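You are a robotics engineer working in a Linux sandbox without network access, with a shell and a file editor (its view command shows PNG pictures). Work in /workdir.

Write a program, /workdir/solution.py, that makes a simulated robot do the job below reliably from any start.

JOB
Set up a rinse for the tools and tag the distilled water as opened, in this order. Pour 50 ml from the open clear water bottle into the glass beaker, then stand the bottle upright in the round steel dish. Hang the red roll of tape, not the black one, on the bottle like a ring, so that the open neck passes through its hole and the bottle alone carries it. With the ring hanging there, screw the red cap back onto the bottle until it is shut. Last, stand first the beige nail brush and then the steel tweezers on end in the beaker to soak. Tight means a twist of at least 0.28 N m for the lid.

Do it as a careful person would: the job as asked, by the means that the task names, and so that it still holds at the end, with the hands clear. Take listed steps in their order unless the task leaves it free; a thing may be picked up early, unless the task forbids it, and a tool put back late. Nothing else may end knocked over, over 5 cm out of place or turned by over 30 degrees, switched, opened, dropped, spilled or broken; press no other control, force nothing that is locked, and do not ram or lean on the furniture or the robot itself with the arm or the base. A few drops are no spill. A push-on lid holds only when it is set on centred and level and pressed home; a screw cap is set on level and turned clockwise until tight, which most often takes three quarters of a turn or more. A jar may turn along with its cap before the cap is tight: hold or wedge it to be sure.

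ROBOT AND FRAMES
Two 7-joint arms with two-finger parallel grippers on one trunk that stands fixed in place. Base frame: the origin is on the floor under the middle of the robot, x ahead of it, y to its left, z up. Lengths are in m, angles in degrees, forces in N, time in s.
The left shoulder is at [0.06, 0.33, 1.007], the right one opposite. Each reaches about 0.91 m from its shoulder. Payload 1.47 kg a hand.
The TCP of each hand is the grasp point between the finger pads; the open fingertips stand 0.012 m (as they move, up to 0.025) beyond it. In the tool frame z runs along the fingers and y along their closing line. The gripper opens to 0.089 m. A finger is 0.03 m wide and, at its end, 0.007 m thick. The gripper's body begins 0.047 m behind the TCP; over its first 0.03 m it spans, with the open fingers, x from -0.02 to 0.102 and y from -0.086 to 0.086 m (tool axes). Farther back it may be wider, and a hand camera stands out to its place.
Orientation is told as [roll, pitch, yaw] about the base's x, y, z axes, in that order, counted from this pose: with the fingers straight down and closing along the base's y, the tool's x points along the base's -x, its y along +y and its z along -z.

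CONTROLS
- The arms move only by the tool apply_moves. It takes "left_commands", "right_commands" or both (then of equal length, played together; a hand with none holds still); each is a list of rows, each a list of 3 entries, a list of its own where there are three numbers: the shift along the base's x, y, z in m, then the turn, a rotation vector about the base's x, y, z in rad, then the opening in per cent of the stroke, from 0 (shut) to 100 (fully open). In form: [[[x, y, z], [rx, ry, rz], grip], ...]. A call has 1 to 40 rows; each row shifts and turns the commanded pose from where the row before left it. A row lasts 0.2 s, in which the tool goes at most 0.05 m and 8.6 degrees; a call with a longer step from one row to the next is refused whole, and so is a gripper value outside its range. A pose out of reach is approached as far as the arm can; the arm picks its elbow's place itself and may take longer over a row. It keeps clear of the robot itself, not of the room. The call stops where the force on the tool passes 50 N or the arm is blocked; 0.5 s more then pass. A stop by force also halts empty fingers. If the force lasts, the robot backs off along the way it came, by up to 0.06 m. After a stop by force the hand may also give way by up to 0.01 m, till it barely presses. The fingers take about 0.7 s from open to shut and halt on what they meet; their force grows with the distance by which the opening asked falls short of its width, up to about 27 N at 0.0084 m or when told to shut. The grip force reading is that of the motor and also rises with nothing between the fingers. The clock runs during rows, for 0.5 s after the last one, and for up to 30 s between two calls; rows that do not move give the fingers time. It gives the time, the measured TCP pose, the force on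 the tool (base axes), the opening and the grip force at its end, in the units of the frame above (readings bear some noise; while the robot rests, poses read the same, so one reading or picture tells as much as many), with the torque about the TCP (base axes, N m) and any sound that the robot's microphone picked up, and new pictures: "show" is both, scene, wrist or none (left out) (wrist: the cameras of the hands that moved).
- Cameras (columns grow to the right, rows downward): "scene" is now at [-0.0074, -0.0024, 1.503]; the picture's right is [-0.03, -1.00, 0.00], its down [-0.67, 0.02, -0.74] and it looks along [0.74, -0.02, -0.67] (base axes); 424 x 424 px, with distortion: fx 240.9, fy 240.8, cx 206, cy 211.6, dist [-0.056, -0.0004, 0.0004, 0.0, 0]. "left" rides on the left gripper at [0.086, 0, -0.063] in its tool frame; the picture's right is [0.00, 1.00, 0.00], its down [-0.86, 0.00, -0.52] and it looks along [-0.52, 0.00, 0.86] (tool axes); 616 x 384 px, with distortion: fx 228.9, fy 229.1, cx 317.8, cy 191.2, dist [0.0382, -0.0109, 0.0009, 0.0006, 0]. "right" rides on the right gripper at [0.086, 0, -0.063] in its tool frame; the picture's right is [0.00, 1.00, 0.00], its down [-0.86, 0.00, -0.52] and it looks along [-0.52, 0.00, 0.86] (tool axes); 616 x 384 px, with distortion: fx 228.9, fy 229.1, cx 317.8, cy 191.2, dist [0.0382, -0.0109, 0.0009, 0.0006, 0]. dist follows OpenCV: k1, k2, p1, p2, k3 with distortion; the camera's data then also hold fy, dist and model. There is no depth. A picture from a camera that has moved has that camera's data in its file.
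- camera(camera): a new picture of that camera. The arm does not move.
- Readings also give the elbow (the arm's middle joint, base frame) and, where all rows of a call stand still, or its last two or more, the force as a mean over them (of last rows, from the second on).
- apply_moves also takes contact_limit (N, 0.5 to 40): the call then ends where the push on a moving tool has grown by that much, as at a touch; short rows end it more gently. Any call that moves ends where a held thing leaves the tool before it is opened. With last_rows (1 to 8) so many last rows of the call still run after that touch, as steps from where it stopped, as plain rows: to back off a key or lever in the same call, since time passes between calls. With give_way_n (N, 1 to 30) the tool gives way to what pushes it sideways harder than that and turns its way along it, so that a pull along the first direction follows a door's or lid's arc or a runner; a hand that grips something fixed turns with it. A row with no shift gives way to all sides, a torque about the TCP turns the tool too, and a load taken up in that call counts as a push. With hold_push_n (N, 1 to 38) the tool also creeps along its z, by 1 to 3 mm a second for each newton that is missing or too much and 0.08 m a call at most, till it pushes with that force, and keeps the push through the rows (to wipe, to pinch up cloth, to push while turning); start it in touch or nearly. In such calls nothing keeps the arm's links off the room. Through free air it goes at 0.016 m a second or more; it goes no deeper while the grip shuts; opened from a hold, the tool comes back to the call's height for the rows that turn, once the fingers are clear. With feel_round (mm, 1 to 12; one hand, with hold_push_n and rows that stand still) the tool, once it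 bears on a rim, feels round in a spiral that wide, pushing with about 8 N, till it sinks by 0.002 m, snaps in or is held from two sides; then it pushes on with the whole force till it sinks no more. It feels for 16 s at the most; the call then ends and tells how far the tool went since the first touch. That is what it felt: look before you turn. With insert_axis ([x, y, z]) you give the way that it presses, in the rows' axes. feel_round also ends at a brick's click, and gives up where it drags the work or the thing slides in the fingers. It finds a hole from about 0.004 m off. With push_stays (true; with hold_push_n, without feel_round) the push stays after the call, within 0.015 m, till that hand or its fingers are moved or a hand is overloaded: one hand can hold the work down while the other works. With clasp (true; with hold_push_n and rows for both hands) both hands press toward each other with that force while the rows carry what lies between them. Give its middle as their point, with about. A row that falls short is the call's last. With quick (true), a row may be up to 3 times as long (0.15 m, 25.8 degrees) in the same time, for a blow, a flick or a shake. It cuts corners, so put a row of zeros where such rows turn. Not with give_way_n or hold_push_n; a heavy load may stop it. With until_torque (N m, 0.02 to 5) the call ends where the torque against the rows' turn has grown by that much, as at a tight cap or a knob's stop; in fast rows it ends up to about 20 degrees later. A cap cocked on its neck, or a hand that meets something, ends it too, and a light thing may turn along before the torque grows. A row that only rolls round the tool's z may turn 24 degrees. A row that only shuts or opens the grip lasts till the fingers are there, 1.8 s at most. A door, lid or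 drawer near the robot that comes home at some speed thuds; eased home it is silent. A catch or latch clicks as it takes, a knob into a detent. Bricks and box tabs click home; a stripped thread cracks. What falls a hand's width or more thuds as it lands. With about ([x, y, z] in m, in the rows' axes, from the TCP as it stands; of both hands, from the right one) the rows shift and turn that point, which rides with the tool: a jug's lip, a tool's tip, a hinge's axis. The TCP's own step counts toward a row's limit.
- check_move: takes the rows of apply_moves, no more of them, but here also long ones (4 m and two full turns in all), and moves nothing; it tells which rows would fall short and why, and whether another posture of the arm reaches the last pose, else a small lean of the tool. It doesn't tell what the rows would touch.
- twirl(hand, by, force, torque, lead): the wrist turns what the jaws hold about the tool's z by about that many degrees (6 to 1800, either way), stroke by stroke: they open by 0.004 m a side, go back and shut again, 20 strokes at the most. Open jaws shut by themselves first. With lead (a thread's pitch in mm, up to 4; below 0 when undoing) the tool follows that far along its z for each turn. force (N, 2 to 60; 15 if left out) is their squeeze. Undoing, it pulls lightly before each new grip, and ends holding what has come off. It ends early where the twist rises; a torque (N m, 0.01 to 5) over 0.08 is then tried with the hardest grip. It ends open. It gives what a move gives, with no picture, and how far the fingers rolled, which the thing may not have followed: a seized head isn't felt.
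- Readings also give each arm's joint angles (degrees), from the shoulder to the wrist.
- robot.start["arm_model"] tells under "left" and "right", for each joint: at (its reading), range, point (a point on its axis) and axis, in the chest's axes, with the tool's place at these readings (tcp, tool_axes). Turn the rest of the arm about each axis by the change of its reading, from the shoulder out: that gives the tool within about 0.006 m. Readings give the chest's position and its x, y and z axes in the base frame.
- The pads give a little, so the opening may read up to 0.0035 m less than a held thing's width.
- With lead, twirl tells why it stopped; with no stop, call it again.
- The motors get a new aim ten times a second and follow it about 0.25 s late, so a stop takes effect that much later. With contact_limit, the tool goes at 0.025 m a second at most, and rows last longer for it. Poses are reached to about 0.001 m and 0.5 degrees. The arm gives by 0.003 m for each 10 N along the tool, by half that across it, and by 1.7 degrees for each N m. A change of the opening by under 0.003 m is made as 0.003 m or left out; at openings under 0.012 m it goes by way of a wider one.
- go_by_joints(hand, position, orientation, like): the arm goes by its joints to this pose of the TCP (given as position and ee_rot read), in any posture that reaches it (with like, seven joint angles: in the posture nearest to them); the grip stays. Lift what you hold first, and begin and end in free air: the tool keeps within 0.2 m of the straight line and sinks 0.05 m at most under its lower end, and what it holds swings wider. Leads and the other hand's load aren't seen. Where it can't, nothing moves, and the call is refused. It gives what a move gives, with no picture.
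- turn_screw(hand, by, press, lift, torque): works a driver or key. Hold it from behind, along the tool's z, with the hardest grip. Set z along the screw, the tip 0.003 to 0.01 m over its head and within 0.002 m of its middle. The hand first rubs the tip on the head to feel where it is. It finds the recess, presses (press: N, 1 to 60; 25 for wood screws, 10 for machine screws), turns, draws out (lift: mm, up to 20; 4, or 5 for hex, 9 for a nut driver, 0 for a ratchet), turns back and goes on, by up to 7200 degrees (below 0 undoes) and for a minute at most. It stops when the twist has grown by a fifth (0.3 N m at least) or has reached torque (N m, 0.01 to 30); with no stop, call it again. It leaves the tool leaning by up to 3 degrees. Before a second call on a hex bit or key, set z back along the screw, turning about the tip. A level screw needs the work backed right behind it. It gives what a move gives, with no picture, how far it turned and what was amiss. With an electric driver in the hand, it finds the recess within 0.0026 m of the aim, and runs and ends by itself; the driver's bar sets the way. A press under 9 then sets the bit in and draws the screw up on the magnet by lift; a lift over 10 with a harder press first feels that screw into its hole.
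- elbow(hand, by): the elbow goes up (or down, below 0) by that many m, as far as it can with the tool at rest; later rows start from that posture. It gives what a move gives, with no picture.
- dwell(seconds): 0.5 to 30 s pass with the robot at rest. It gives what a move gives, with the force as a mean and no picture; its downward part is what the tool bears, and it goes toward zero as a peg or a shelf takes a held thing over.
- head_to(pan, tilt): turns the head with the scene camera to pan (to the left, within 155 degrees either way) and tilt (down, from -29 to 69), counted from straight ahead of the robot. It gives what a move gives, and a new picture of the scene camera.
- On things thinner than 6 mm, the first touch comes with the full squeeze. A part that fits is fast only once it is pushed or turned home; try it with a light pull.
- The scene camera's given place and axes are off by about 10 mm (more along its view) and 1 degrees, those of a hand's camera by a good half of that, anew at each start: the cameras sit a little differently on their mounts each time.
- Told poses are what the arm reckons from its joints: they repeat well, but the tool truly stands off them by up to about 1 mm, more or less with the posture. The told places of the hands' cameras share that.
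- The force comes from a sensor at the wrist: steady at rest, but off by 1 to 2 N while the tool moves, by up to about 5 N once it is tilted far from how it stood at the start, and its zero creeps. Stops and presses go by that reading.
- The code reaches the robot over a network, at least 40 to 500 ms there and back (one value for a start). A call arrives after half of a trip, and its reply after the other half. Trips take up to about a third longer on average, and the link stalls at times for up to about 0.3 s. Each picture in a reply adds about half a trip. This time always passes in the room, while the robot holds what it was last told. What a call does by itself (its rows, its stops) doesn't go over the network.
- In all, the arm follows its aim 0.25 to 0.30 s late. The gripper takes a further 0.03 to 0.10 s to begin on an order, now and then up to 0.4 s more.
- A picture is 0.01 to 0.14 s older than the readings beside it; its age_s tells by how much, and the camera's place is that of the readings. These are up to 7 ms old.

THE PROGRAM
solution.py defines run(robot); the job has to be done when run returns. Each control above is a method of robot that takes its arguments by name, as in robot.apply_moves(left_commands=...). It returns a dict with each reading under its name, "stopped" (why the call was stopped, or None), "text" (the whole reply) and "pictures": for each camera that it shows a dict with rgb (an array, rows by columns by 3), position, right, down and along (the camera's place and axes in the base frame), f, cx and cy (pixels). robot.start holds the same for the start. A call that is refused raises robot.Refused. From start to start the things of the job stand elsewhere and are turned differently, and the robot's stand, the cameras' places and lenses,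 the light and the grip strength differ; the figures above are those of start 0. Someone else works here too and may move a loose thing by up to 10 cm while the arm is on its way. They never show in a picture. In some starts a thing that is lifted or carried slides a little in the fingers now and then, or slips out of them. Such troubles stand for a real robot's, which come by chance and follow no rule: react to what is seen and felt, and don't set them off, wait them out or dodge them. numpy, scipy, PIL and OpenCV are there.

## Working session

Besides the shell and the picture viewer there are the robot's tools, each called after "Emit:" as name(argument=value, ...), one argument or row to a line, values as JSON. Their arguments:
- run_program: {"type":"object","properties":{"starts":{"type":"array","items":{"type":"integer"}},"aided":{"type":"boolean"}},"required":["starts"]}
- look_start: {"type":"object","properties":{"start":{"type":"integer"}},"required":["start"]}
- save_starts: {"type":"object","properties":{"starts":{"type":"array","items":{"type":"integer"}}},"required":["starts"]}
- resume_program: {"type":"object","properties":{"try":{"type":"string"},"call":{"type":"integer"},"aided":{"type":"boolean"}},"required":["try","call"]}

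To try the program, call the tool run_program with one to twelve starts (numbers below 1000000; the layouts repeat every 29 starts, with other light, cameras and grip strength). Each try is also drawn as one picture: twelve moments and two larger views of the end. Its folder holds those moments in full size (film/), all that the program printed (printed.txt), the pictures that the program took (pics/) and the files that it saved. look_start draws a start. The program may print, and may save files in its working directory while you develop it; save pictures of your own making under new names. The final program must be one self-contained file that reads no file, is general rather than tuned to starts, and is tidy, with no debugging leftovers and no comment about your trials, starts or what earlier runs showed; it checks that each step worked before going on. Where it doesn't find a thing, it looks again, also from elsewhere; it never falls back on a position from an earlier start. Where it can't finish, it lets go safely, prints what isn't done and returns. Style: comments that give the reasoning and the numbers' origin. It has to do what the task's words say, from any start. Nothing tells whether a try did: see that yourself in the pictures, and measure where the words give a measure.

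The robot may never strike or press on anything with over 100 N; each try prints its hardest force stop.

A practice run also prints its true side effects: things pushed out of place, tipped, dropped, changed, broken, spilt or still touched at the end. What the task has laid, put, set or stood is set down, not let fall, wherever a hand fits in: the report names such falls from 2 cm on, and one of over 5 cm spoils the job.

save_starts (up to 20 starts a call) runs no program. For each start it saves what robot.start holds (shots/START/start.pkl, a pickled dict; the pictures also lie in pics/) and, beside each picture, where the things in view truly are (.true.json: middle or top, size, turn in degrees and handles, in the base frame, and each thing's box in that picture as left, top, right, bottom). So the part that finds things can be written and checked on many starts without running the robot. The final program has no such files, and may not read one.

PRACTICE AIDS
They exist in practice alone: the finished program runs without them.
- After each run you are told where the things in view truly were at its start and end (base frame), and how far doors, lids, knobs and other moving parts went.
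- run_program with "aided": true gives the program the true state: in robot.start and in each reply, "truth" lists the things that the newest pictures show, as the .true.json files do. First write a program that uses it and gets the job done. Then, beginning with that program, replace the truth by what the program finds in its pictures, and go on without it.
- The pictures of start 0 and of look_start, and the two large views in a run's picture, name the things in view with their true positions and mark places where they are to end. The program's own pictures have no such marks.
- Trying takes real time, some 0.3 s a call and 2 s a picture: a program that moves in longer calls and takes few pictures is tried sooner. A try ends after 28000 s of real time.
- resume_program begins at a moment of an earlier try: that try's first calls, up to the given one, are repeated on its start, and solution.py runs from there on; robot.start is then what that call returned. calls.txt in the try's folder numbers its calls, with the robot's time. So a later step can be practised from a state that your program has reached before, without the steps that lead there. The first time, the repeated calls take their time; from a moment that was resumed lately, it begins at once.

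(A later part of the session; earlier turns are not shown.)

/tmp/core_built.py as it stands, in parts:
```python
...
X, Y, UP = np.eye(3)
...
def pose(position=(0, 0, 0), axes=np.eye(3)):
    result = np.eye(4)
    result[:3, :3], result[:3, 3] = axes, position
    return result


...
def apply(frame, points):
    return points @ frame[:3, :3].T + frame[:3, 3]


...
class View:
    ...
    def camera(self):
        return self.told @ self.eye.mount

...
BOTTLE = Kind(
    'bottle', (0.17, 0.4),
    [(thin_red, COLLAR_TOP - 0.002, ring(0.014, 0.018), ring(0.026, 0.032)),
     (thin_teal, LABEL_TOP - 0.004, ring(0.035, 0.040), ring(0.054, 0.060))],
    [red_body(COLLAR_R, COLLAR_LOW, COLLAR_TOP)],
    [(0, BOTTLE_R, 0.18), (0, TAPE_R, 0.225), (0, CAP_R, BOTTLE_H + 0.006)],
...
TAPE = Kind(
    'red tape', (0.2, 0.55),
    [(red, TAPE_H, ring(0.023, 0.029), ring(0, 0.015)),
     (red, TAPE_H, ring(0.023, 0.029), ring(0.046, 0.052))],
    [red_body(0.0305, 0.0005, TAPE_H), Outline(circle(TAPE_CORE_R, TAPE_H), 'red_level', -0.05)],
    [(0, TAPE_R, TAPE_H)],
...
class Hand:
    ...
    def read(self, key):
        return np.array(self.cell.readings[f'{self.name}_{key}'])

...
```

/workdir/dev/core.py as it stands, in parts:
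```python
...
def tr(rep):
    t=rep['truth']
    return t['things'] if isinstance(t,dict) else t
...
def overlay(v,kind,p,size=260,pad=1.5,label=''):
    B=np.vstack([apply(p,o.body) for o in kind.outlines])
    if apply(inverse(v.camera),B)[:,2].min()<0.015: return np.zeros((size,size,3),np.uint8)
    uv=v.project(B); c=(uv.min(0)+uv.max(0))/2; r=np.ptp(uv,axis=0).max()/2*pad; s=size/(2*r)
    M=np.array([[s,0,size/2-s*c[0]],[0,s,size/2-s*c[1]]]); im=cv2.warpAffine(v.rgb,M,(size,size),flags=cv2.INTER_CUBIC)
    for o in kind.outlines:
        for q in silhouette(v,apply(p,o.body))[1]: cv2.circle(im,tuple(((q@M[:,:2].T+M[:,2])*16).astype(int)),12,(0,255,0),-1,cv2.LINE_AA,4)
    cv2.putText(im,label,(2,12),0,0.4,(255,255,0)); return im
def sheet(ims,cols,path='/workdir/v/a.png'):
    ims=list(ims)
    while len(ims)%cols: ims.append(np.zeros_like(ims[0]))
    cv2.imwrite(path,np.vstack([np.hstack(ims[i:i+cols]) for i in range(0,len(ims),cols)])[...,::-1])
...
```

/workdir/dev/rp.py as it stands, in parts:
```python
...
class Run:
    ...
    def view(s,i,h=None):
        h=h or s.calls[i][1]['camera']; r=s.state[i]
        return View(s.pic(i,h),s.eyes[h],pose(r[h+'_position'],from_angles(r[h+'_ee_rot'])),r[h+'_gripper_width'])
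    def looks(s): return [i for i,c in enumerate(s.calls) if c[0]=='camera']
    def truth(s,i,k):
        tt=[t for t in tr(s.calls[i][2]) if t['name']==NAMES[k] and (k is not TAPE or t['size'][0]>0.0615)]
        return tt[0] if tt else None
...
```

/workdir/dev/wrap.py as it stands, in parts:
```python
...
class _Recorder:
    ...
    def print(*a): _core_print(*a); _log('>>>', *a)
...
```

```bash
cd /workdir; cat dev/wrap.py dev/rp.py dev/core.py dev/ed.py dev/mont.py; ls runs/010_start116 runs/010_start116/pics; cat runs/010_start116/calls.txt | head -60
```

```text
# ---- dev wrapper (not part of the final program)
import pickle as _pickle, sys as _sys, traceback as _tb, time as _time
_core_run, _core_fit, _core_candidates, _core_print = run, fit, candidates, print
_NAMES = {'distilled water bottle': 'bottle', 'beaker': 'beaker', 'parts dish': 'dish', 'insulating tape': 'red tape', 'lid': 'cap', 'nail brush': 'nail brush', 'tweezers': 'tweezers'}
_MID = {'bottle': 0.1215, 'beaker': 0.095, 'dish': 0.02, 'red tape': 0.0095, 'cap': 0.011, 'nail brush': 0.017, 'tweezers': 0.0045}
_LOG = None
def _log(*a): _core_print(*a, file=_LOG, flush=True)
def _mm(v): return '(' + ','.join(f'{1000 * x:.1f}' for x in v) + ')'
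def _who():
    f, names = _sys._getframe(2), []
    while f:
        n = f.f_code.co_name
        if n in ('run', '_core_run'): break
        if n not in ('call', 'command', 'play', '<listcomp>', '<genexpr>'): names.append(n)
        f = f.f_back
    return '/'.join(names[::-1])
class _Recorder:
    def __init__(s, robot):
        s.robot, s.start, s.Refused, s.n, s.calls, s.truth = robot, robot.start, robot.Refused, 0, [], {}
        s.keep('start', {}, robot.start)
    def keep(s, name, args, r):
        r = dict(r)
        if r.get('pictures'): r['pictures'] = {c: {k: v for k, v in p.items() if k != 'rgb'} for c, p in r['pictures'].items()}
        s.calls.append((name, args, r))
        T = r.get('truth') or []
        for t in (T['things'] if isinstance(T, dict) else T):
            n = _NAMES.get(t['name'])
            if n and not (n == 'red tape' and t['size'][0] < 0.058) and r.get('pictures'):
                c = np.array(t.get('centre', t.get('top')))
                old = s.truth.get(n)
                if old is not None and np.linalg.norm(c - old[0]) > 0.0015 and name != 'start': _log(f'      TRUE {n} {_mm(old[0])} -> {_mm(c)} yaw {t.get("yaw")} tilt {t.get("tilt")}')
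                s.truth[n] = (c, t.get('yaw'), t.get('tilt'), s.n)
    def __getattr__(s, name):
        def call(**args):
            s.n += 1
            try: r = getattr(s.robot, name)(**args)
            except s.Refused as e:
                s.calls.append((name, args, e.__class__.__name__ + str(e))); _log(s.n, _who(), name, 'REFUSED', e); raise
            h = args.get('hand') or ('left' if 'left_commands' in args else 'right'); info = ''
            if name == 'camera': info = args['camera']
            elif name == 'check_move': info = ' '.join(str(v) for k, v in r.items() if 'short' in k)[:300]
            elif name == 'dwell':
                z = from_angles(r['right_ee_rot'])[:, 2]
                info = f"{(np.array(r['right_torque']) + np.cross(LEVER * z, r['right_ft_force'])) @ np.cross(UP, z) / LEVER:.2f} {-r['right_mean force'][2]:.2f}"
            else:
                R = from_angles(r[h + '_ee_rot'])
                info = f"{h[0]} {_mm(r[h + '_position'])} x^{np.degrees(np.arccos(np.clip(R[2, 0], -1, 1))):.1f} w{r[h + '_gripper_width'] * 1000:.1f} F{r[h + '_ft_force']} q{[round(a) for a in r[h + '_joint angles']]}".replace(', ', ',')
                if name == 'twirl': info += f" rolled {r.get('fingers rolled')} strokes {r.get('strokes')}"
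            _log(s.n, f"{r.get('t', 0):.1f}", _who(), info, *(['STOP', r['stopped'][:140]] if r.get('stopped') else []), *[l for l in r.get('text', '').split('\n') if 'heard' in l])
            s.keep(name, args, r)
            return r
        return call
def run(robot):
    global _LOG, fit, candidates, print
    _LOG = open('log.txt', 'w'); rec = _Recorder(robot)
    def fit(kind, views, guess, *a, **k):
        place, support = _core_fit(kind, views, guess, *a, **k)
        mid = apply(place, _MID[kind.name] * UP); t = rec.truth.get(kind.name)
        _log(f'      fit {kind.name} {support:.2f} at {_mm(mid)} lean {lean(place):.1f} d{_mm(place[:3, 3] - guess[:3, 3])}' + (f' err {_mm(mid - t[0])}' + '?' * (t[3] != rec.n) if t else ''))
        return place, support
    def candidates(kind, *a, **k):
        c = _core_candidates(kind, *a, **k); _log(f'      cand {kind.name}', [round(float(s), 2) for s, _ in c]); return c
    def print(*a): _core_print(*a); _log('>>>', *a)
    try: _core_run(rec)
    except Exception: _tb.print_exc(); _log(_tb.format_exc())
    _pickle.dump(rec.calls, open('calls.pkl', 'wb'))
from core import *
class Run:
    def __init__(s,d):
        s.d=d=d if d.startswith('/') else '/workdir/runs/'+d; s.calls=pickle.load(open(d+'/calls.pkl','rb')); s.eyes={h:Eye() for h in HANDS}; s.state=[]; cur={}
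        for n,a,r in s.calls:
            if isinstance(r,dict): cur={**cur,**r}
            s.state.append(cur)
        try: cal=pickle.load(open(d+'/cal.pkl','rb'))
        except FileNotFoundError:
            V=[s.view(i,h) for i in range(5) for h in HANDS]; calibrate(V); learn_wood(V); cal={h:(e.mount,e.wood) for h,e in s.eyes.items()}; pickle.dump(cal,open(d+'/cal.pkl','wb'))
        for h in HANDS: s.eyes[h].mount,s.eyes[h].wood=cal[h]
    def pic(s,i,h): return dict(s.calls[i][2]['pictures'][h],rgb=cv2.imread(f'{s.d}/pics/{i:03d}_{h}.png')[...,::-1].copy())
    def view(s,i,h=None):
        h=h or s.calls[i][1]['camera']; r=s.state[i]
        return View(s.pic(i,h),s.eyes[h],pose(r[h+'_position'],from_angles(r[h+'_ee_rot'])),r[h+'_gripper_width'])
    def looks(s): return [i for i,c in enumerate(s.calls) if c[0]=='camera']
    def truth(s,i,k):
        tt=[t for t in tr(s.calls[i][2]) if t['name']==NAMES[k] and (k is not TAPE or t['size'][0]>0.0615)]
        return tt[0] if tt else None
    def place(s,i,k):
        t=s.truth(i,k)
        if t is None: return None
        c=t.get('centre',t.get('top')); z=t['foot_top_z'][0] if 'foot_top_z' in t and k not in(BEAKER,DISH) else BENCH
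        return pose([c[0],c[1],z],turn(UP,t['yaw']*k.long))
import glob,os,sys,pickle,time,json
_src=''.join(open(f).read() for f in sorted(glob.glob('/workdir/src/*.py')))
open('/tmp/core_built.py','w').write(_src)
sys.path.insert(0,'/tmp')
from core_built import *
import core_built as C
np.set_printoptions(precision=2,suppress=True,linewidth=180)
def tr(rep):
    t=rep['truth']
    return t['things'] if isinstance(t,dict) else t
def mkviews(L,eyes=None):
    eyes=eyes or {h:Eye() for h in HANDS}
    return [View(r['pictures'][h],eyes[h],pose(r[h+'_position'],from_angles(r[h+'_ee_rot'])),r[h+'_gripper_width']) for r in L for h in HANDS],eyes
def survey_views(f):
    L=pickle.load(open(f,'rb')); V,eyes=mkviews(L); cal=pickle.load(open('/workdir/dev/cal2.pkl','rb'))
    key=[k for k in cal if k.split('/')[-2]==f.split('/')[-2]][0]
    for h in HANDS: eyes[h].mount,eyes[h].wood=cal[key][h]
    return L,V
NAMES={BOTTLE:'distilled water bottle',BEAKER:'beaker',DISH:'parts dish',TAPE:'insulating tape',CAP:'lid',NAIL_BRUSH:'nail brush',STEEL_TWEEZERS:'tweezers'}
def overlay(v,kind,p,size=260,pad=1.5,label=''):
    B=np.vstack([apply(p,o.body) for o in kind.outlines])
    if apply(inverse(v.camera),B)[:,2].min()<0.015: return np.zeros((size,size,3),np.uint8)
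    uv=v.project(B); c=(uv.min(0)+uv.max(0))/2; r=np.ptp(uv,axis=0).max()/2*pad; s=size/(2*r)
    M=np.array([[s,0,size/2-s*c[0]],[0,s,size/2-s*c[1]]]); im=cv2.warpAffine(v.rgb,M,(size,size),flags=cv2.INTER_CUBIC)
    for o in kind.outlines:
        for q in silhouette(v,apply(p,o.body))[1]: cv2.circle(im,tuple(((q@M[:,:2].T+M[:,2])*16).astype(int)),12,(0,255,0),-1,cv2.LINE_AA,4)
    cv2.putText(im,label,(2,12),0,0.4,(255,255,0)); return im
def sheet(ims,cols,path='/workdir/v/a.png'):
    ims=list(ims)
    while len(ims)%cols: ims.append(np.zeros_like(ims[0]))
    cv2.imwrite(path,np.vstack([np.hstack(ims[i:i+cols]) for i in range(0,len(ims),cols)])[...,::-1])
def true_pose(T,k,near=None):
    tt=[t for t in T if t['name']==NAMES[k] and (k is not TAPE or t['size'][0]>0.058)]
    if not tt: return None
    t=tt[0]; return pose([*t.get('centre',t.get('top'))[:2],BENCH],turn(UP,t['yaw']))
def sub(f,a,b):
    f='/workdir/src/'+f; s=open(f).read(); assert s.count(a)==1,(f,a,s.count(a)); open(f,'w').write(s.replace(a,b))
def cut(f,a,b,new):
    f='/workdir/src/'+f; s=open(f).read(); assert s.count(a)==1,(f,a,s.count(a)); i=s.index(a); j=s.index(b,i+1) if b else len(s); open(f,'w').write(s[:i]+new+s[j:])
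import sys
from PIL import Image, ImageDraw
# usage: mont.py out cols scale files...   (file may be name:x0,y0,x1,y1)
out,cols,sc=sys.argv[1],int(sys.argv[2]),float(sys.argv[3])
ims=[]
for f in sys.argv[4:]:
    n,_,c=f.partition(':'); im=Image.open(n).convert('RGB')
    if c: im=im.crop(tuple(map(int,c.split(','))))
    im=im.resize((int(im.width*sc),int(im.height*sc)),Image.LANCZOS)
    ImageDraw.Draw(im).text((2,2),'/'.join(n.replace('pics/','').split('/')[-2:])[:-4],fill=(255,255,0)); ims.append(im)
w=max(i.width for i in ims);h=max(i.height for i in ims)
W=Image.new('RGB',(w*cols,h*((len(ims)+cols-1)//cols)))
for k,i in enumerate(ims): W.paste(i,(w*(k%cols),h*(k//cols)))
W.save(out)
runs/010_start116:
calls.pkl
calls.txt
film
film.png
log.txt
pics
printed.txt
solution.py

runs/010_start116/pics:
000_left.json
000_left.png
000_right.json
000_right.png
000_scene.json
000_scene.png
001_left.json
001_left.png
001_right.json
001_right.png
002_left.json
002_left.png
002_right.json
002_right.png
004_left.json
004_left.png
004_right.json
004_right.png
005_left.json
005_left.png
005_right.json
005_right.png
012_right.json
012_right.png
014_right.json
014_right.png
016_right.json
016_right.png
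021_right.json
021_right.png
025_right.json
025_right.png
028_right.json
028_right.png
030_right.json
030_right.png
037_left.json
037_left.png
043_right.json
043_right.png
046_right.json
046_right.png
048_right.json
048_right.png
1 3.2 s apply_moves
2 5.5 s apply_moves
3 8.2 s apply_moves
4 10.5 s apply_moves
5 16.9 s check_move
6 19.5 s apply_moves
7 19.8 s check_move
8 23.4 s apply_moves
9 23.5 s camera
10 25.2 s apply_moves
11 25.2 s camera
12 27.3 s apply_moves
13 27.3 s camera
14 29.4 s apply_moves
15 29.7 s check_move
16 31.7 s apply_moves
17 31.8 s camera
18 32.6 s apply_moves
19 32.9 s check_move
20 34.1 s apply_moves
21 34.2 s camera
22 35.9 s apply_moves
23 35.9 s camera
24 37.2 s apply_moves
25 37.3 s camera
26 39.4 s apply_moves
27 39.5 s check_move
28 43.6 s apply_moves
29 44.0 s check_move
30 46.8 s apply_moves
31 46.9 s camera
32 47.2 s check_move
33 50.0 s apply_moves
34 50.3 s check_move
35 54.3 s apply_moves
36 54.3 s camera
37 56.0 s apply_moves
38 56.1 s camera
39 57.5 s apply_moves
40 57.6 s camera
```

```bash
cd /workdir; cat dev/fake.py; cat dev/all.sh
```

```text
# kinematic stand-in for the robot: tests planning and flow without rendering
from core import *
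import traceback
def layout(i):
    T={}
    for c in ['scene','left','right']:
        for t in json.load(open(f'/workdir/shots/{i}/pics/000_{c}.true.json'))['things']: T[t['name']]=t
    P={}
    for k,n in NAMES.items():
        t=T.get(n,T.get('lab '+n))
        if t: P[k]=pose([*t.get('centre',t.get('top'))[:2],BENCH],turn(UP,t['yaw']*k.long))
    low=min(p[0,3] for k,p in P.items()); edge=0.45 if low<0.525 else 0.5 if low<0.575 else 0.55
    if CAP not in P:
        d=P[DISH][:3,3]; x=edge+0.08; P[CAP]=pose([x,d[1]-np.sqrt(max(0.14**2-(d[0]-x)**2,0)),BENCH])
    return P,edge
class FakeView:
    def __init__(s,picture,eye,tool,width): s.eye=eye; s.tool=tool
    def without(s,b): return s
class Fake:
    class Refused(Exception): pass
    def __init__(s,i,moves=0,seed=0):
        s.start=st=pickle.load(open(f'/workdir/shots/{i}/start.pkl','rb')); s.P,s.edge=layout(i); s.rng=np.random.default_rng(seed*100+i)
        s.arm={h:Arm(st,h) for h in HANDS}; s.q={h:np.radians(st[h+'_joint angles']) for h in HANDS}; s.w={h:0.089 for h in HANDS}; s.held={h:None for h in HANDS}
        s.t=0; s.poured=0; s.notes=[]; s.movable=set(s.rng.choice(7,moves,replace=False)); s.ncalls=0; s.swings=0; s.fixed=set()
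    def tool(s,h): return s.arm[h].forward(s.q[h][None])[0][0]
    def reply(s,**kw):
        r=dict(t=s.t,stopped=None,text='',pictures={h:None for h in HANDS}); s.ncalls+=1
        for h in HANDS:
            T=s.tool(h); W=(2.25-s.poured*ML)*(s.held[h] is not None and s.held[h][0] is BOTTLE)
            r.update({h+'_position':T[:3,3],h+'_ee_rot':to_angles(T[:3,:3]),h+'_gripper_width':s.w[h],h+'_joint angles':np.degrees(s.q[h]),h+'_ft_force':np.array([0,0,-W+s.rng.normal()*.04]),h+'_torque':np.zeros(3),h+'_mean force':np.array([0,0,-W+s.rng.normal()*.012])})
        r.update(kw); return r
    def tick(s,dt):
        s.t+=dt
        for h in HANDS:
            if s.held[h]: s.P[s.held[h][0]]=s.tool(h)@s.held[h][1]
            for j in list(s.movable):
                k=KINDS[j]
                if k not in s.fixed and np.linalg.norm(s.tool(h)[:3,3]-s.P[k][:3,3])<0.27 and s.t>15:
                    s.movable.discard(j)
                    for _ in range(100):
                        p=shifted(s.P[k],heading(s.rng.uniform(0,360))*s.rng.uniform(.05,.1)); R=lambda k:max(abs(x)+r for x,r,hh in k.columns)
                        if s.edge+R(k)*.6<p[0,3]<min(0.76,s.edge+0.27) and -0.52<p[1,3]<0.63 and all(apart(p,q)>R(k)+R(o)+0.015 for o,q in s.P.items() if o is not k): s.P[k]=p; s.notes.append('moved '+k.name); break
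        s.poured+=max((lean(s.P[BOTTLE])-91.9)*25-s.poured,0)*(1-np.exp(-dt/3.5))
    def track(s,h,q,cmd,row):
        n=max(1,int(np.ceil(max(np.linalg.norm(row[0])/.03,np.linalg.norm(row[1])/.15)))); ok=True
        for _ in range(n):
            cmd=pose(cmd[:3,3]+np.array(row[0])/n,Rotation.from_rotvec(np.array(row[1])/n).as_matrix()@cmd[:3,:3]); qq,o=s.arm[h].solve(cmd[None],q[None],8); q=qq[0]; ok&=o[0]
        return q,cmd,ok
    def check_move(s,**kw):
        (key,rows),=kw.items(); h=key[:-9]; q=s.q[h]; cmd=s.tool(h); assert len(rows)<=40
        for row in rows:
            q,cmd,ok=s.track(h,q,cmd,row)
            if not ok: return {h+' hand would fall short':'x'}
        return {}
    def apply_moves(s,left_commands=None,right_commands=None,show=None,contact_limit=None,**kw):
        R={h:r for h,r in zip(HANDS,(left_commands,right_commands)) if r}; cmd={h:s.tool(h) for h in R}; n=len(list(R.values())[0]); assert n<=40
        for i in range(n):
            for h,rows in R.items():
                row=rows[i]; assert np.linalg.norm(row[0])<=.05 and np.linalg.norm(row[1])<=np.radians(8.6) and 0<=row[2]<=100,row
                s.q[h],cmd[h],ok=s.track(h,s.q[h],cmd[h],row); w=row[2]*STROKE/100
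                if w<s.w[h]-1e-6 and not s.held[h] and w<1e-6:
                    tip=backed(s.tool(h),-0.01)[:3,3]
                    for k,p in s.P.items():
                        if k in GRIPS and k not in s.fixed and sphere_gap(np.r_[tip,0][None],placed(p,np.array(k.spheres)))<0.015:
                            w=GRIPS[k].width
                            if not(k is BOTTLE and TAPE in s.fixed): s.held[h]=(k,inverse(s.tool(h))@p)
                            break
                    s.w[h]=w
                elif w>1e-6:
                    if s.held[h]: 
                        if s.held[h][0] is not BOTTLE: s.fixed.add(s.held[h][0])
                        else: s.fixed|={DISH}; s.movable.discard(0)
                    s.held[h]=None; s.w[h]=w
                if s.held[h]: s.movable.discard(KINDS.index(s.held[h][0]))
            s.tick(0.2)
            if contact_limit and s.held[h]:
                k=s.held[h][0]; z=s.P[k][2,3]
                if z<{BOTTLE:.764,TAPE:.966,CAP:.991,NAIL_BRUSH:.81,STEEL_TWEEZERS:.814}[k]+.001: s.tick(.7); return s.reply(stopped='touch')
        s.tick(.7); return s.reply()
    def go_by_joints(s,hand,position,orientation,like): s.q[hand]=np.radians(like); s.tick(3); s.swings+=1; return s.reply()
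    def camera(s,camera): s.tick(.3); return dict(t=s.t,pictures={h:None for h in HANDS})
    def dwell(s,seconds): s.tick(seconds+.3); return s.reply()
    def twirl(s,hand,**kw): s.tick(30); s.w[hand]=.0515; s.held[hand]=None; s.fixed.add(CAP); return s.reply(stopped='torque',**{'fingers rolled':300})
def simulate(i,moves=0,seed=0,verbose=False):
    F=Fake(i,moves,seed)
    def canon(k,p): return p if k.long or lean(p)>20 else pose(p[:3,3])
    def fit(kind,views,guess,spread,about=None,slack=0):
        p=F.P[kind]
        if np.linalg.norm(p[:3,3]-guess[:3,3])>0.012: return guess,0.
        return pose(p[:3,3],guess[:3,:3]),1.
    C.View=FakeView; C.calibrate=lambda v:1000; C.learn_wood=lambda v:None; C.bench_area=lambda v:np.array([[F.edge,-.55],[F.edge+.36,.7]])
    C.fit=fit; C.refine=lambda k,v,g:fit(k,v,g,0); C.find=lambda k,v,a,floor=BENCH:canon(k,F.P[k]); C.bench_map=lambda v,f,h,a:(np.ones((101,101),np.float32),None)
    out=[]; C.print=lambda *a:out.append(' '.join(map(str,a)))
    go=C.Cell.go
    def go2(self,hand,options,purpose):
        t0=time.time(); n=F.swings; t=F.t
        try: r=go(self,hand,options,purpose)
        finally:
            if verbose: print(f'  {hand.name} {purpose} cpu {time.time()-t0:.1f} t {F.t-t:.1f} swings {F.swings-n}',np.degrees(hand.posture).round(),hand.tool[:3,3])
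        return r
    C.Cell.go=go2; t0=time.time()
    try: C.run(F)
    except Exception: out.append(traceback.format_exc())
    C.Cell.go=go
    print(i,f'cpu {time.time()-t0:.0f} t {F.t:.0f} calls {F.ncalls} swings {F.swings} ml {F.poured:.0f}',F.notes,[o for o in out if not o.startswith('poured')],flush=True)
if __name__=='__main__':
    a=sys.argv[1:]; moves=int(os.environ.get('M',0))
    for i in (map(int,a) if a else range(29)): simulate(i,moves,int(os.environ.get('S',0)),len(a)==1)
export OMP_NUM_THREADS=1 OPENBLAS_NUM_THREADS=1; cd /workdir/dev
(python3 fake.py $(seq 0 14) > /tmp/f1.txt & sleep 1; python3 fake.py $(seq 15 28) > /tmp/f2.txt; wait); cat /tmp/f1.txt /tmp/f2.txt | cut -c1-${W:-200}
```

```bash
cd /workdir; cut -c1-190 runs/010_start109/log.txt | head -120; ls runs/010_start109/pics | grep png | tr '\n' ' '; cat runs/010_start109/pics/004_left.json | head -50
```

```text
1 3.3 survey l (539.9,420.7,1070.4) x^89.9 w88.8 F[-0.1,0.1,0.2] q[22,2,-33,98,1,80,-142]
      TRUE red tape (575.0,309.0,759.0) -> (575.0,410.0,759.0) yaw -90.0 tilt 0
2 5.8 survey l (559.5,340.1,1100.1) x^65.1 w88.8 F[-0.5,0.1,0.6] q[9,21,-31,72,34,109,-162]
      TRUE red tape (575.0,410.0,759.0) -> (575.0,309.0,759.0) yaw -91.0 tilt 0
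      TRUE red tape (575.0,309.0,759.0) -> (575.0,410.0,759.0) yaw -90.0 tilt 0
3 8.7 survey l (579.8,199.9,1080.2) x^89.9 w88.8 F[0.1,-0.2,0.1] q[41,26,-28,67,-7,101,-151]
      TRUE red tape (575.0,410.0,759.0) -> (575.0,309.0,759.0) yaw -91.0 tilt 0
      TRUE red tape (575.0,309.0,759.0) -> (575.0,410.0,759.0) yaw -90.0 tilt 0
4 11.2 survey l (520.1,139.5,1099.7) x^90.1 w88.8 F[0.2,0.2,0.2] q[44,5,-22,90,1,86,-158]
      TRUE red tape (575.0,410.0,759.0) -> (575.0,309.0,759.0) yaw -91.0 tilt 0
      cand bottle [0.36, 0.14, 0.11]
      fit bottle 0.60 at (486.1,-34.1,871.5) lean 0.0 d(0.1,-0.1,-0.0) err (1.1,-1.1,0.5)
      cand beaker [0.77, 0.18, 0.15]
      fit beaker 0.97 at (547.0,-282.1,845.0) lean 0.0 d(-1.0,-0.1,-0.0) err (1.0,-1.1,91.0)
      cand dish [0.97, 0.6, 0.49]
      fit dish 0.95 at (616.3,170.5,770.0) lean 0.0 d(-3.7,-1.5,0.0) err (1.3,0.5,6.0)
      fit dish 0.20 at (811.3,-374.3,770.0) lean 0.0 d(1.3,-0.3,-0.0) err (196.3,-544.3,6.0)
      fit dish 0.09 at (754.5,346.0,770.0) lean 0.0 d(0.5,-2.0,-0.0) err (139.5,176.0,6.0)
      cand red tape [0.73, 0.21, 0.16]
      fit red tape 0.98 at (577.2,309.2,759.5) lean 0.0 d(1.2,1.2,0.0) err (2.2,0.2,0.5)
      fit red tape 0.16 at (810.9,189.9,759.5) lean 0.0 d(0.9,-0.1,-0.0) err (235.9,-119.1,0.5)
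      cand cap [0.84, 0.31, 0.3]
      fit cap 0.79 at (521.5,69.7,761.0) lean 0.0 d(1.5,-2.3,-0.0) err (1.5,-0.3,-0.0)
      cand nail brush [0.69, 0.35, 0.32]
      fit nail brush 1.00 at (536.6,-428.4,767.0) lean 0.0 d(0.6,-2.4,0.0) err (1.6,-1.4,0.0)
      fit nail brush 0.50 at (544.0,-449.6,767.0) lean 0.0 d(-6.0,14.4,0.0) err (9.0,-22.6,0.0)
      fit nail brush 0.32 at (525.6,-396.8,767.0) lean 0.0 d(3.6,-8.8,0.0) err (-9.4,30.2,0.0)
      cand tweezers [0.65, 0.65, 0.61]
      fit tweezers 0.48 at (745.6,549.6,754.5) lean 0.0 d(1.5,0.5,-0.0) err (225.6,699.6,0.5)
      fit tweezers 0.48 at (812.5,639.0,754.5) lean 0.0 d(-0.0,1.0,0.0) err (292.5,789.0,0.5)
      fit tweezers 0.47 at (768.6,517.6,754.5) lean 0.0 d(0.2,0.2,-0.0) err (248.6,667.6,0.5)
5 0.0 pour/take_bottle/park/go/can_reach 
6 20.0 pour/take_bottle/park/go/move l (560.2,440.8,1099.5) x^89.8 w88.8 F[0.0,-0.1,0.1] q[21,10,-38,86,6,87,-137]
7 0.0 pour/take_bottle/reach_for/go/can_reach 
8 24.2 pour/take_bottle/reach_for/go/move r (447.8,-136.8,1019.2) x^0.3 w88.8 F[0.2,0.2,-3.9] q[46,-18,-49,154,97,68,-145]
9 0.0 pour/take_bottle/reach_for/look right
      TRUE red tape (575.0,309.0,759.0) -> (575.0,410.0,759.0) yaw -90.0 tilt 0
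      fit bottle 0.72 at (487.2,-32.2,871.5) lean 0.0 d(1.0,1.8,0.0) err (2.2,0.8,0.5)
10 26.2 pour/take_bottle/reach_for/move r (456.8,-117.7,930.1) x^0.0 w88.8 F[0.2,0.1,-4.5] q[48,11,-50,152,110,91,-157]
11 0.0 pour/take_bottle/reach_for/look right
      TRUE red tape (575.0,410.0,759.0) -> (575.0,309.0,759.0) yaw -91.0 tilt 0
      TRUE red tape (575.0,309.0,759.0) -> (575.0,410.0,759.0) yaw -90.0 tilt 0
      fit bottle 0.59 at (486.9,-30.6,871.5) lean 0.0 d(-0.3,1.7,0.0) err (1.9,2.4,0.5)
12 27.8 pour/take_bottle/reach_for/move r (466.4,-86.4,889.9) x^0.0 w88.8 F[0.1,0.1,-3.8] q[49,24,-45,148,120,97,-160]
13 0.0 pour/take_bottle/reach_for/look right
      TRUE red tape (575.0,410.0,759.0) -> (575.0,309.0,759.0) yaw -91.0 tilt 0
      TRUE red tape (575.0,309.0,759.0) -> (575.0,410.0,759.0) yaw -90.0 tilt 0
      fit bottle 0.63 at (488.0,-29.0,871.5) lean 0.0 d(1.1,1.5,0.0) err (3.0,4.0,0.5)
14 31.5 pour/take_bottle/reach_for/touch r (488.3,-28.6,890.1) x^0.0 w88.8 F[0.2,0.2,-3.9] q[52,25,-38,142,129,92,-157]
15 32.7 pour/take_bottle/weight/weigh 0.21 3.86
16 33.9 pour/take_bottle/weight/weigh 0.21 3.87
17 35.0 pour/take_bottle/weight/weigh 0.19 3.90
18 36.2 pour/take_bottle/weight/weigh 0.16 3.90
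19 37.8 pour/take_bottle/lift/seize/move r (488.2,-29.0,890.2) x^0.0 w71.3 F[-0.1,0.1,-3.8] q[52,25,-38,143,129,91,-157]
20 0.0 pour/take_bottle/lift/look right
      TRUE bottle (485.0,-33.0,871.0) -> (487.0,-32.0,872.0) yaw 68.0 tilt 1
      TRUE red tape (575.0,410.0,759.0) -> (575.0,309.0,759.0) yaw -91.0 tilt 0
      TRUE red tape (575.0,309.0,759.0) -> (575.0,410.0,759.0) yaw -90.0 tilt 0
      fit bottle 0.82 at (483.5,-43.3,870.1) lean 8.9 d(-12.3,-31.4,0.1) err (-3.5,-11.3,-1.9)
21 40.0 pour/take_bottle/lift/back_out/move r (488.3,-28.7,1010.4) x^0.0 w71.3 F[0.2,0.3,-6.3] q[56,-1,-40,144,119,68,-149]
22 0.0 pour/take_bottle/lift/look right
      TRUE bottle (487.0,-32.0,872.0) -> (487.0,-32.0,992.0) yaw 68.0 tilt 1
      TRUE red tape (575.0,410.0,759.0) -> (575.0,309.0,759.0) yaw -91.0 tilt 0
      TRUE red tape (575.0,309.0,759.0) -> (575.0,410.0,759.0) yaw -90.0 tilt 0
      fit bottle 0.82 at (483.4,-43.4,990.1) lean 9.1 d(-0.3,-0.8,-0.1) err (-3.6,-11.4,-1.9)
23 41.4 pour/take_bottle/weight/weigh 2.34 6.26
24 42.6 pour/take_bottle/weight/weigh 2.40 6.25
25 43.7 pour/take_bottle/weight/weigh 2.44 6.28
26 44.9 pour/take_bottle/weight/weigh 2.36 6.28
27 0.0 pour/go/can_reach 
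28 48.4 pour/go/move r (545.5,-350.9,1015.9) x^8.8 w71.3 F[0.0,0.5,-6.5] q[8,41,-52,110,97,136,-141]
29 52.1 pour/move r (463.2,-336.1,949.2) x^69.4 w71.3 F[0.1,0.2,-6.2] q[16,34,-60,133,86,127,-88]
30 0.0 pour/look right
      TRUE bottle (487.0,-32.0,992.0) -> (446.0,-333.0,943.0) yaw 71.0 tilt 70
      TRUE red tape (575.0,410.0,759.0) -> (575.0,309.0,759.0) yaw -91.0 tilt 0
      TRUE red tape (575.0,309.0,759.0) -> (575.0,410.0,759.0) yaw -90.0 tilt 0
      fit bottle 0.84 at (440.9,-343.4,941.9) lean 68.9 d(0.9,0.7,-0.5) err (-5.1,-10.4,-1.1)
      fit beaker 0.71 at (547.6,-280.3,845.0) lean 0.0 d(0.6,1.9,0.0) err (1.6,0.7,91.0)
31 56.5 pour/move r (446.3,-251.4,881.3) x^89.5 w71.3 F[0.1,0.4,-6.2] q[26,35,-54,143,94,118,-76]
32 0.0 pour/look right
      TRUE bottle (446.0,-333.0,943.0) -> (428.0,-249.0,881.0) yaw 71.0 tilt 90
      TRUE red tape (575.0,410.0,759.0) -> (575.0,309.0,759.0) yaw -91.0 tilt 0
      TRUE red tape (575.0,309.0,759.0) -> (575.0,410.0,759.0) yaw -90.0 tilt 0
      fit bottle 0.89 at (421.7,-260.3,882.1) lean 89.2 d(-1.2,-2.1,0.3) err (-6.3,-11.3,1.1)
      fit beaker 0.47 at (546.6,-280.0,845.0) lean 0.0 d(-1.0,0.3,-0.0) err (0.6,1.0,91.0)?
      cand beaker [0.19, 0.15, 0.14]
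>>> pour 50 ml into the beaker: the beaker is not where it was
33 63.1 recover/back_out/move r (545.5,-351.4,1015.5) x^8.9 w71.3 F[-0.2,0.5,-6.6] q[8,41,-52,110,97,136,-141]
34 0.0 pour/where/park/go/can_reach 
35 65.2 pour/where/park/go/move r (560.0,-439.9,1099.7) x^8.8 w71.3 F[-0.2,1.4,-6.0] q[18,18,-66,125,105,111,-131]
36 0.0 pour/where/watch/go/can_reach 
37 70.2 pour/where/watch/go/move l (422.2,-207.7,897.7) x^115.3 w88.8 F[0.4,0.9,0.0] q[63,25,-5,104,-19,30,-137]
38 0.0 pour/where/watch/look left
      TRUE bottle (428.0,-249.0,881.0) -> (559.0,-440.0,1081.0) yaw 48.0 tilt 9
      TRUE red tape (575.0,410.0,759.0) -> (575.0,309.0,759.0) yaw -91.0 tilt 0
      cand beaker [0.29, 0.25, 0.23]
      fit beaker 0.23 at (666.1,-95.1,845.0) lean 0.0 d(0.1,0.9,0.0) err (120.1,185.9,91.0)
      fit beaker 0.53 at (548.2,-283.3,845.0) lean 0.0 d(-1.8,0.7,0.0) err (2.2,-2.3,91.0)
39 0.0 pour/where/watch/go/can_reach 
40 72.2 pour/where/watch/go/move l (474.6,-204.6,897.3) x^114.8 w88.8 F[0.3,0.9,-0.2] q[57,30,-3,97,-16,32,-144]
41 0.0 pour/where/watch/look left
      TRUE beaker (546.0,-281.0,754.0) -> (506.0,-231.0,754.0) yaw -51.0 tilt None
      cand beaker [0.35, 0.23, 0.23]
      fit beaker 0.39 at (507.1,-232.5,845.0) lean 0.0 d(1.1,-0.5,0.0) err (1.1,-1.5,91.0)
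42 0.0 pour/where/watch/go/can_reach 
43 74.6 pour/where/watch/go/move l (495.5,-298.5,942.7) x^114.9 w88.8 F[0.0,0.4,0.0] q[40,47,25,65,-21,47,-175]
44 0.0 pour/where/watch/look left
      cand beaker [0.67, 0.26, 0.22]
      fit beaker 0.77 at (506.8,-231.5,845.0) lean 0.0 d(0.8,0.5,0.0) err (0.8,-0.5,91.0)
      fit beaker 0.34 at (651.8,-100.9,845.0) lean 0.0 d(-4.2,-2.9,0.0) err (145.8,130.1,91.0)
45 0.0 pour/park/go/can_reach 
46 80.1 pour/park/go/move l (459.5,480.9,1120.0) x^90.0 w88.8 F[-0.2,0.0,-0.1] q[-10,-9,-10,102,-2,87,-149]
47 0.0 pour/go/can_reach 
48 82.5 pour/go/move r (507.5,-299.0,1016.7) x^9.3 w71.3 F[0.0,0.5,-6.7] q[17,31,-53,123,92,130,-145]
49 86.2 pour/move r (423.8,-285.5,947.9) x^70.3 w71.3 F[0.0,0.3,-6.3] q[27,23,-64,145,84,118,-90]
50 0.0 pour/look right
      TRUE bottle (559.0,-440.0,1081.0) -> (406.0,-283.0,941.0) yaw 71.0 tilt 71
      TRUE red tape (575.0,309.0,759.0) -> (575.0,410.0,759.0) yaw -90.0 tilt 0
      fit bottle 0.84 at (400.8,-294.8,941.3) lean 70.0 d(0.4,-0.7,0.7) err (-5.2,-11.8,0.3)
      fit beaker 0.74 at (507.5,-230.6,845.0) lean 0.0 d(0.7,1.0,0.0) err (1.5,0.4,91.0)
000_left.png 000_right.png 000_scene.png 001_left.png 001_right.png 002_left.png 002_right.png 004_left.png 004_right.png 005_left.png 005_right.png 013_right.png 015_right.png 017_right.png 026_right.png 028_right.png 038_right.png 040_right.png 048_left.png 051_left.png 054_left.png 062_right.png 064_right.png 072_left.png 080_right.png 082_right.png 090_left.png 097_right.png 100_right.png {"position": [0.5033, 0.155, 1.1394], "right": [-0.241, 0.8955, 0.3743], "down": [0.8768, 0.0356, 0.4794], "along": [0.4159, 0.4437, -0.7938], "f": 228.9, "cx": 317.8, "cy": 191.2, "fy": 229.1, "dist": [0.0382, -0.0109, 0.0009, 0.0006, 0], "model": "radial", "age_s":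 0.063}
```

```bash
cd /workdir/dev; export OMP_NUM_THREADS=1 OPENBLAS_NUM_THREADS=1
python3 - <<'E'
s=open('rp.py').read()
s=s.replace("""    def pic(s,i,h): return dict(s.calls[i][2]['pictures'][h],rgb=cv2.imread(f'{s.d}/pics/{i:03d}_{h}.png')[...,::-1].copy())""",
"""    def file(s,i,h):
        idx=[j for j,c in enumerate(s.calls) if isinstance(c[2],dict) and h in (c[2].get('pictures') or {})]
        F=sorted(glob.glob(f'{s.d}/pics/*_{h}.png')); assert len(F)==len(idx),(len(F),len(idx)); return F[idx.index(i)]
    def pic(s,i,h): return dict(s.calls[i][2]['pictures'][h],rgb=cv2.imread(s.file(i,h))[...,::-1].copy())""")
s=s.replace("(k is not TAPE or t['size'][0]>0.0615)","(k is not TAPE or t.get('colour',t.get('color'))!='black')")
open('rp.py','w').write(s)
E
python3 - <<'E'
from rp import *
r=Run('010_start109')
for t in tr(r.calls[3][2]): 
    if 'tape' in t['name'] or 'bottle' in t['name'] or 'beaker' in t['name']: print(t)
print(r.looks())
print([r.file(i,r.calls[i][1]['camera'])[-14:] for i in r.looks()])
E
```

```text
{'name': 'distilled water bottle', 'centre': [0.485, -0.033, 0.871], 'size': [0.076, 0.076, 0.243], 'yaw': 68.0, 'tilt': 0, 'foot_top_z': [0.75, 0.993]}
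{'name': 'lab beaker', 'centre': [0.545, -0.28, 0.797], 'size': [0.075, 0.071, 0.095], 'yaw': -51.0, 'tilt': 0, 'foot_top_z': [0.75, 0.845]}
{'name': 'insulating tape', 'centre': [0.575, 0.309, 0.759], 'size': [0.062, 0.062, 0.019], 'yaw': -91.0, 'tilt': 0, 'foot_top_z': [0.75, 0.769]}
{'name': 'beaker', 'top': [0.546, -0.281, 0.754], 'size': [0.047, 0.047], 'yaw': -51.0}
{'name': 'insulating tape', 'centre': [0.575, 0.41, 0.759], 'size': [0.062, 0.062, 0.019], 'yaw': -90.0, 'tilt': 0, 'foot_top_z': [0.75, 0.769]}
[9, 11, 13, 20, 22, 30, 32, 38, 41, 44, 50, 52, 58, 64, 66, 72, 78, 80]
['/013_right.png', '/015_right.png', '/017_right.png', '/026_right.png', '/028_right.png', '/038_right.png', '/040_right.png', 's/048_left.png', 's/051_left.png', 's/054_left.png', '/062_right.png', '/064_right.png', 's/072_left.png', '/080_right.png', '/082_right.png', 's/090_left.png', '/097_right.png', '/100_right.png']
```

```bash
cd /workdir/dev; export OMP_NUM_THREADS=1 OPENBLAS_NUM_THREADS=1
python3 - <<'E'
from rp import *
ims=[]
for d in ['010_start109','010_start116']:
    r=Run(d)
    n=0
    for i in r.looks():
        if r.calls[i][1]['camera']!='right': continue
        t=r.truth(i,BOTTLE)
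        if t is None or t['tilt']>2: continue
        v=r.view(i); p=pose(np.array(t['centre'])-[0,0,0.1215])
        ims.append(overlay(v,BOTTLE,p,size=380,pad=1.9,label=f'{d} {i} d{np.linalg.norm(v.camera[:3,3]-apply(p,0.222*UP)):.3f} h{v.camera[2,3]-p[2,3]:.3f}')); n+=1
        if n==4: break
sheet(ims,4)
E
```

```text
(no output)
```

View /workdir/v/a.png

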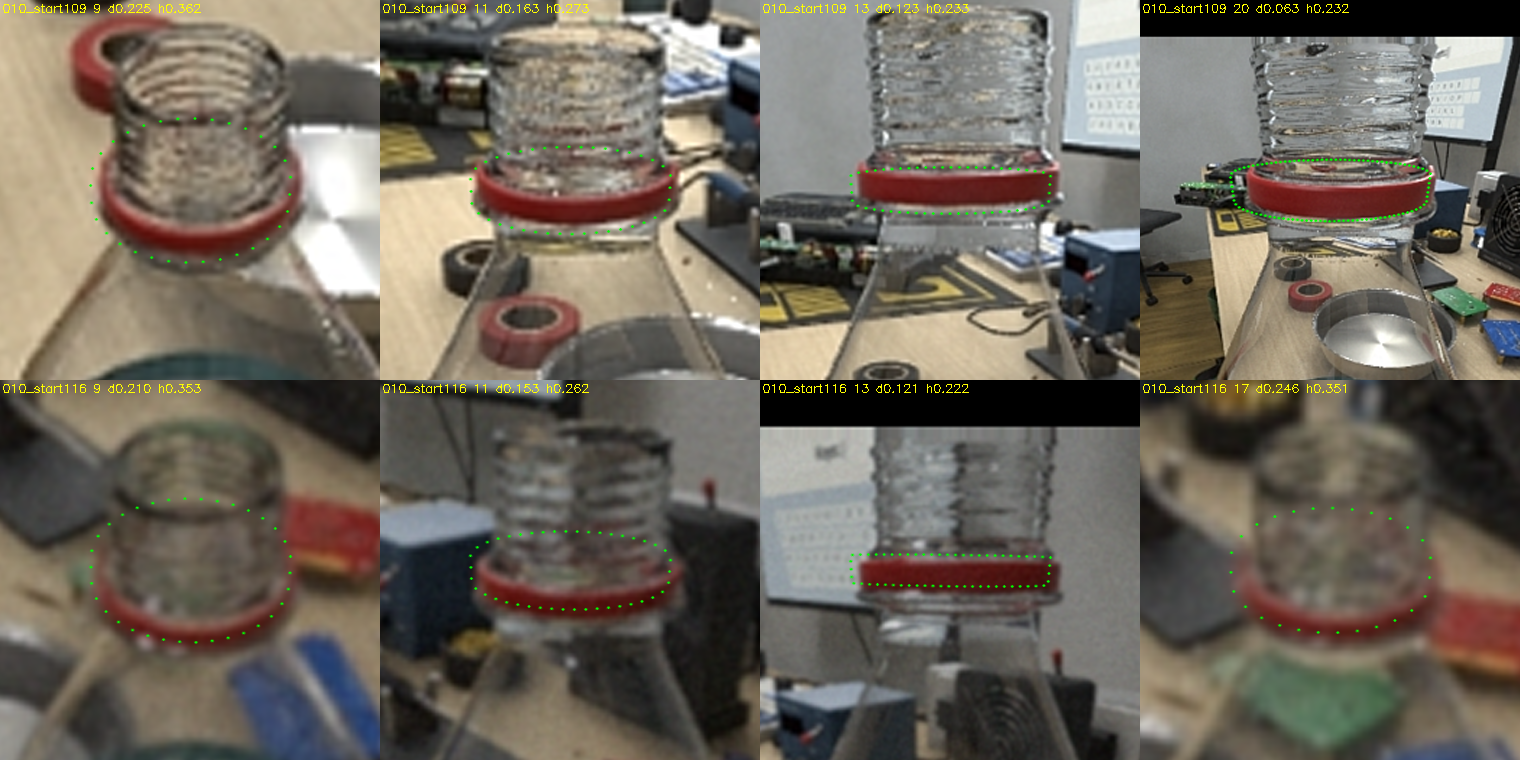

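```bash
cd /workdir; R=runs/010_start109/pics; python3 dev/mont.py v/a.png 3 0.9 $R/013_right.png $R/015_right.png $R/017_right.png $R/026_right.png $R/028_right.png $R/038_right.png $R/040_right.png $R/048_left.png $R/051_left.png
```

```text
(no output)
```

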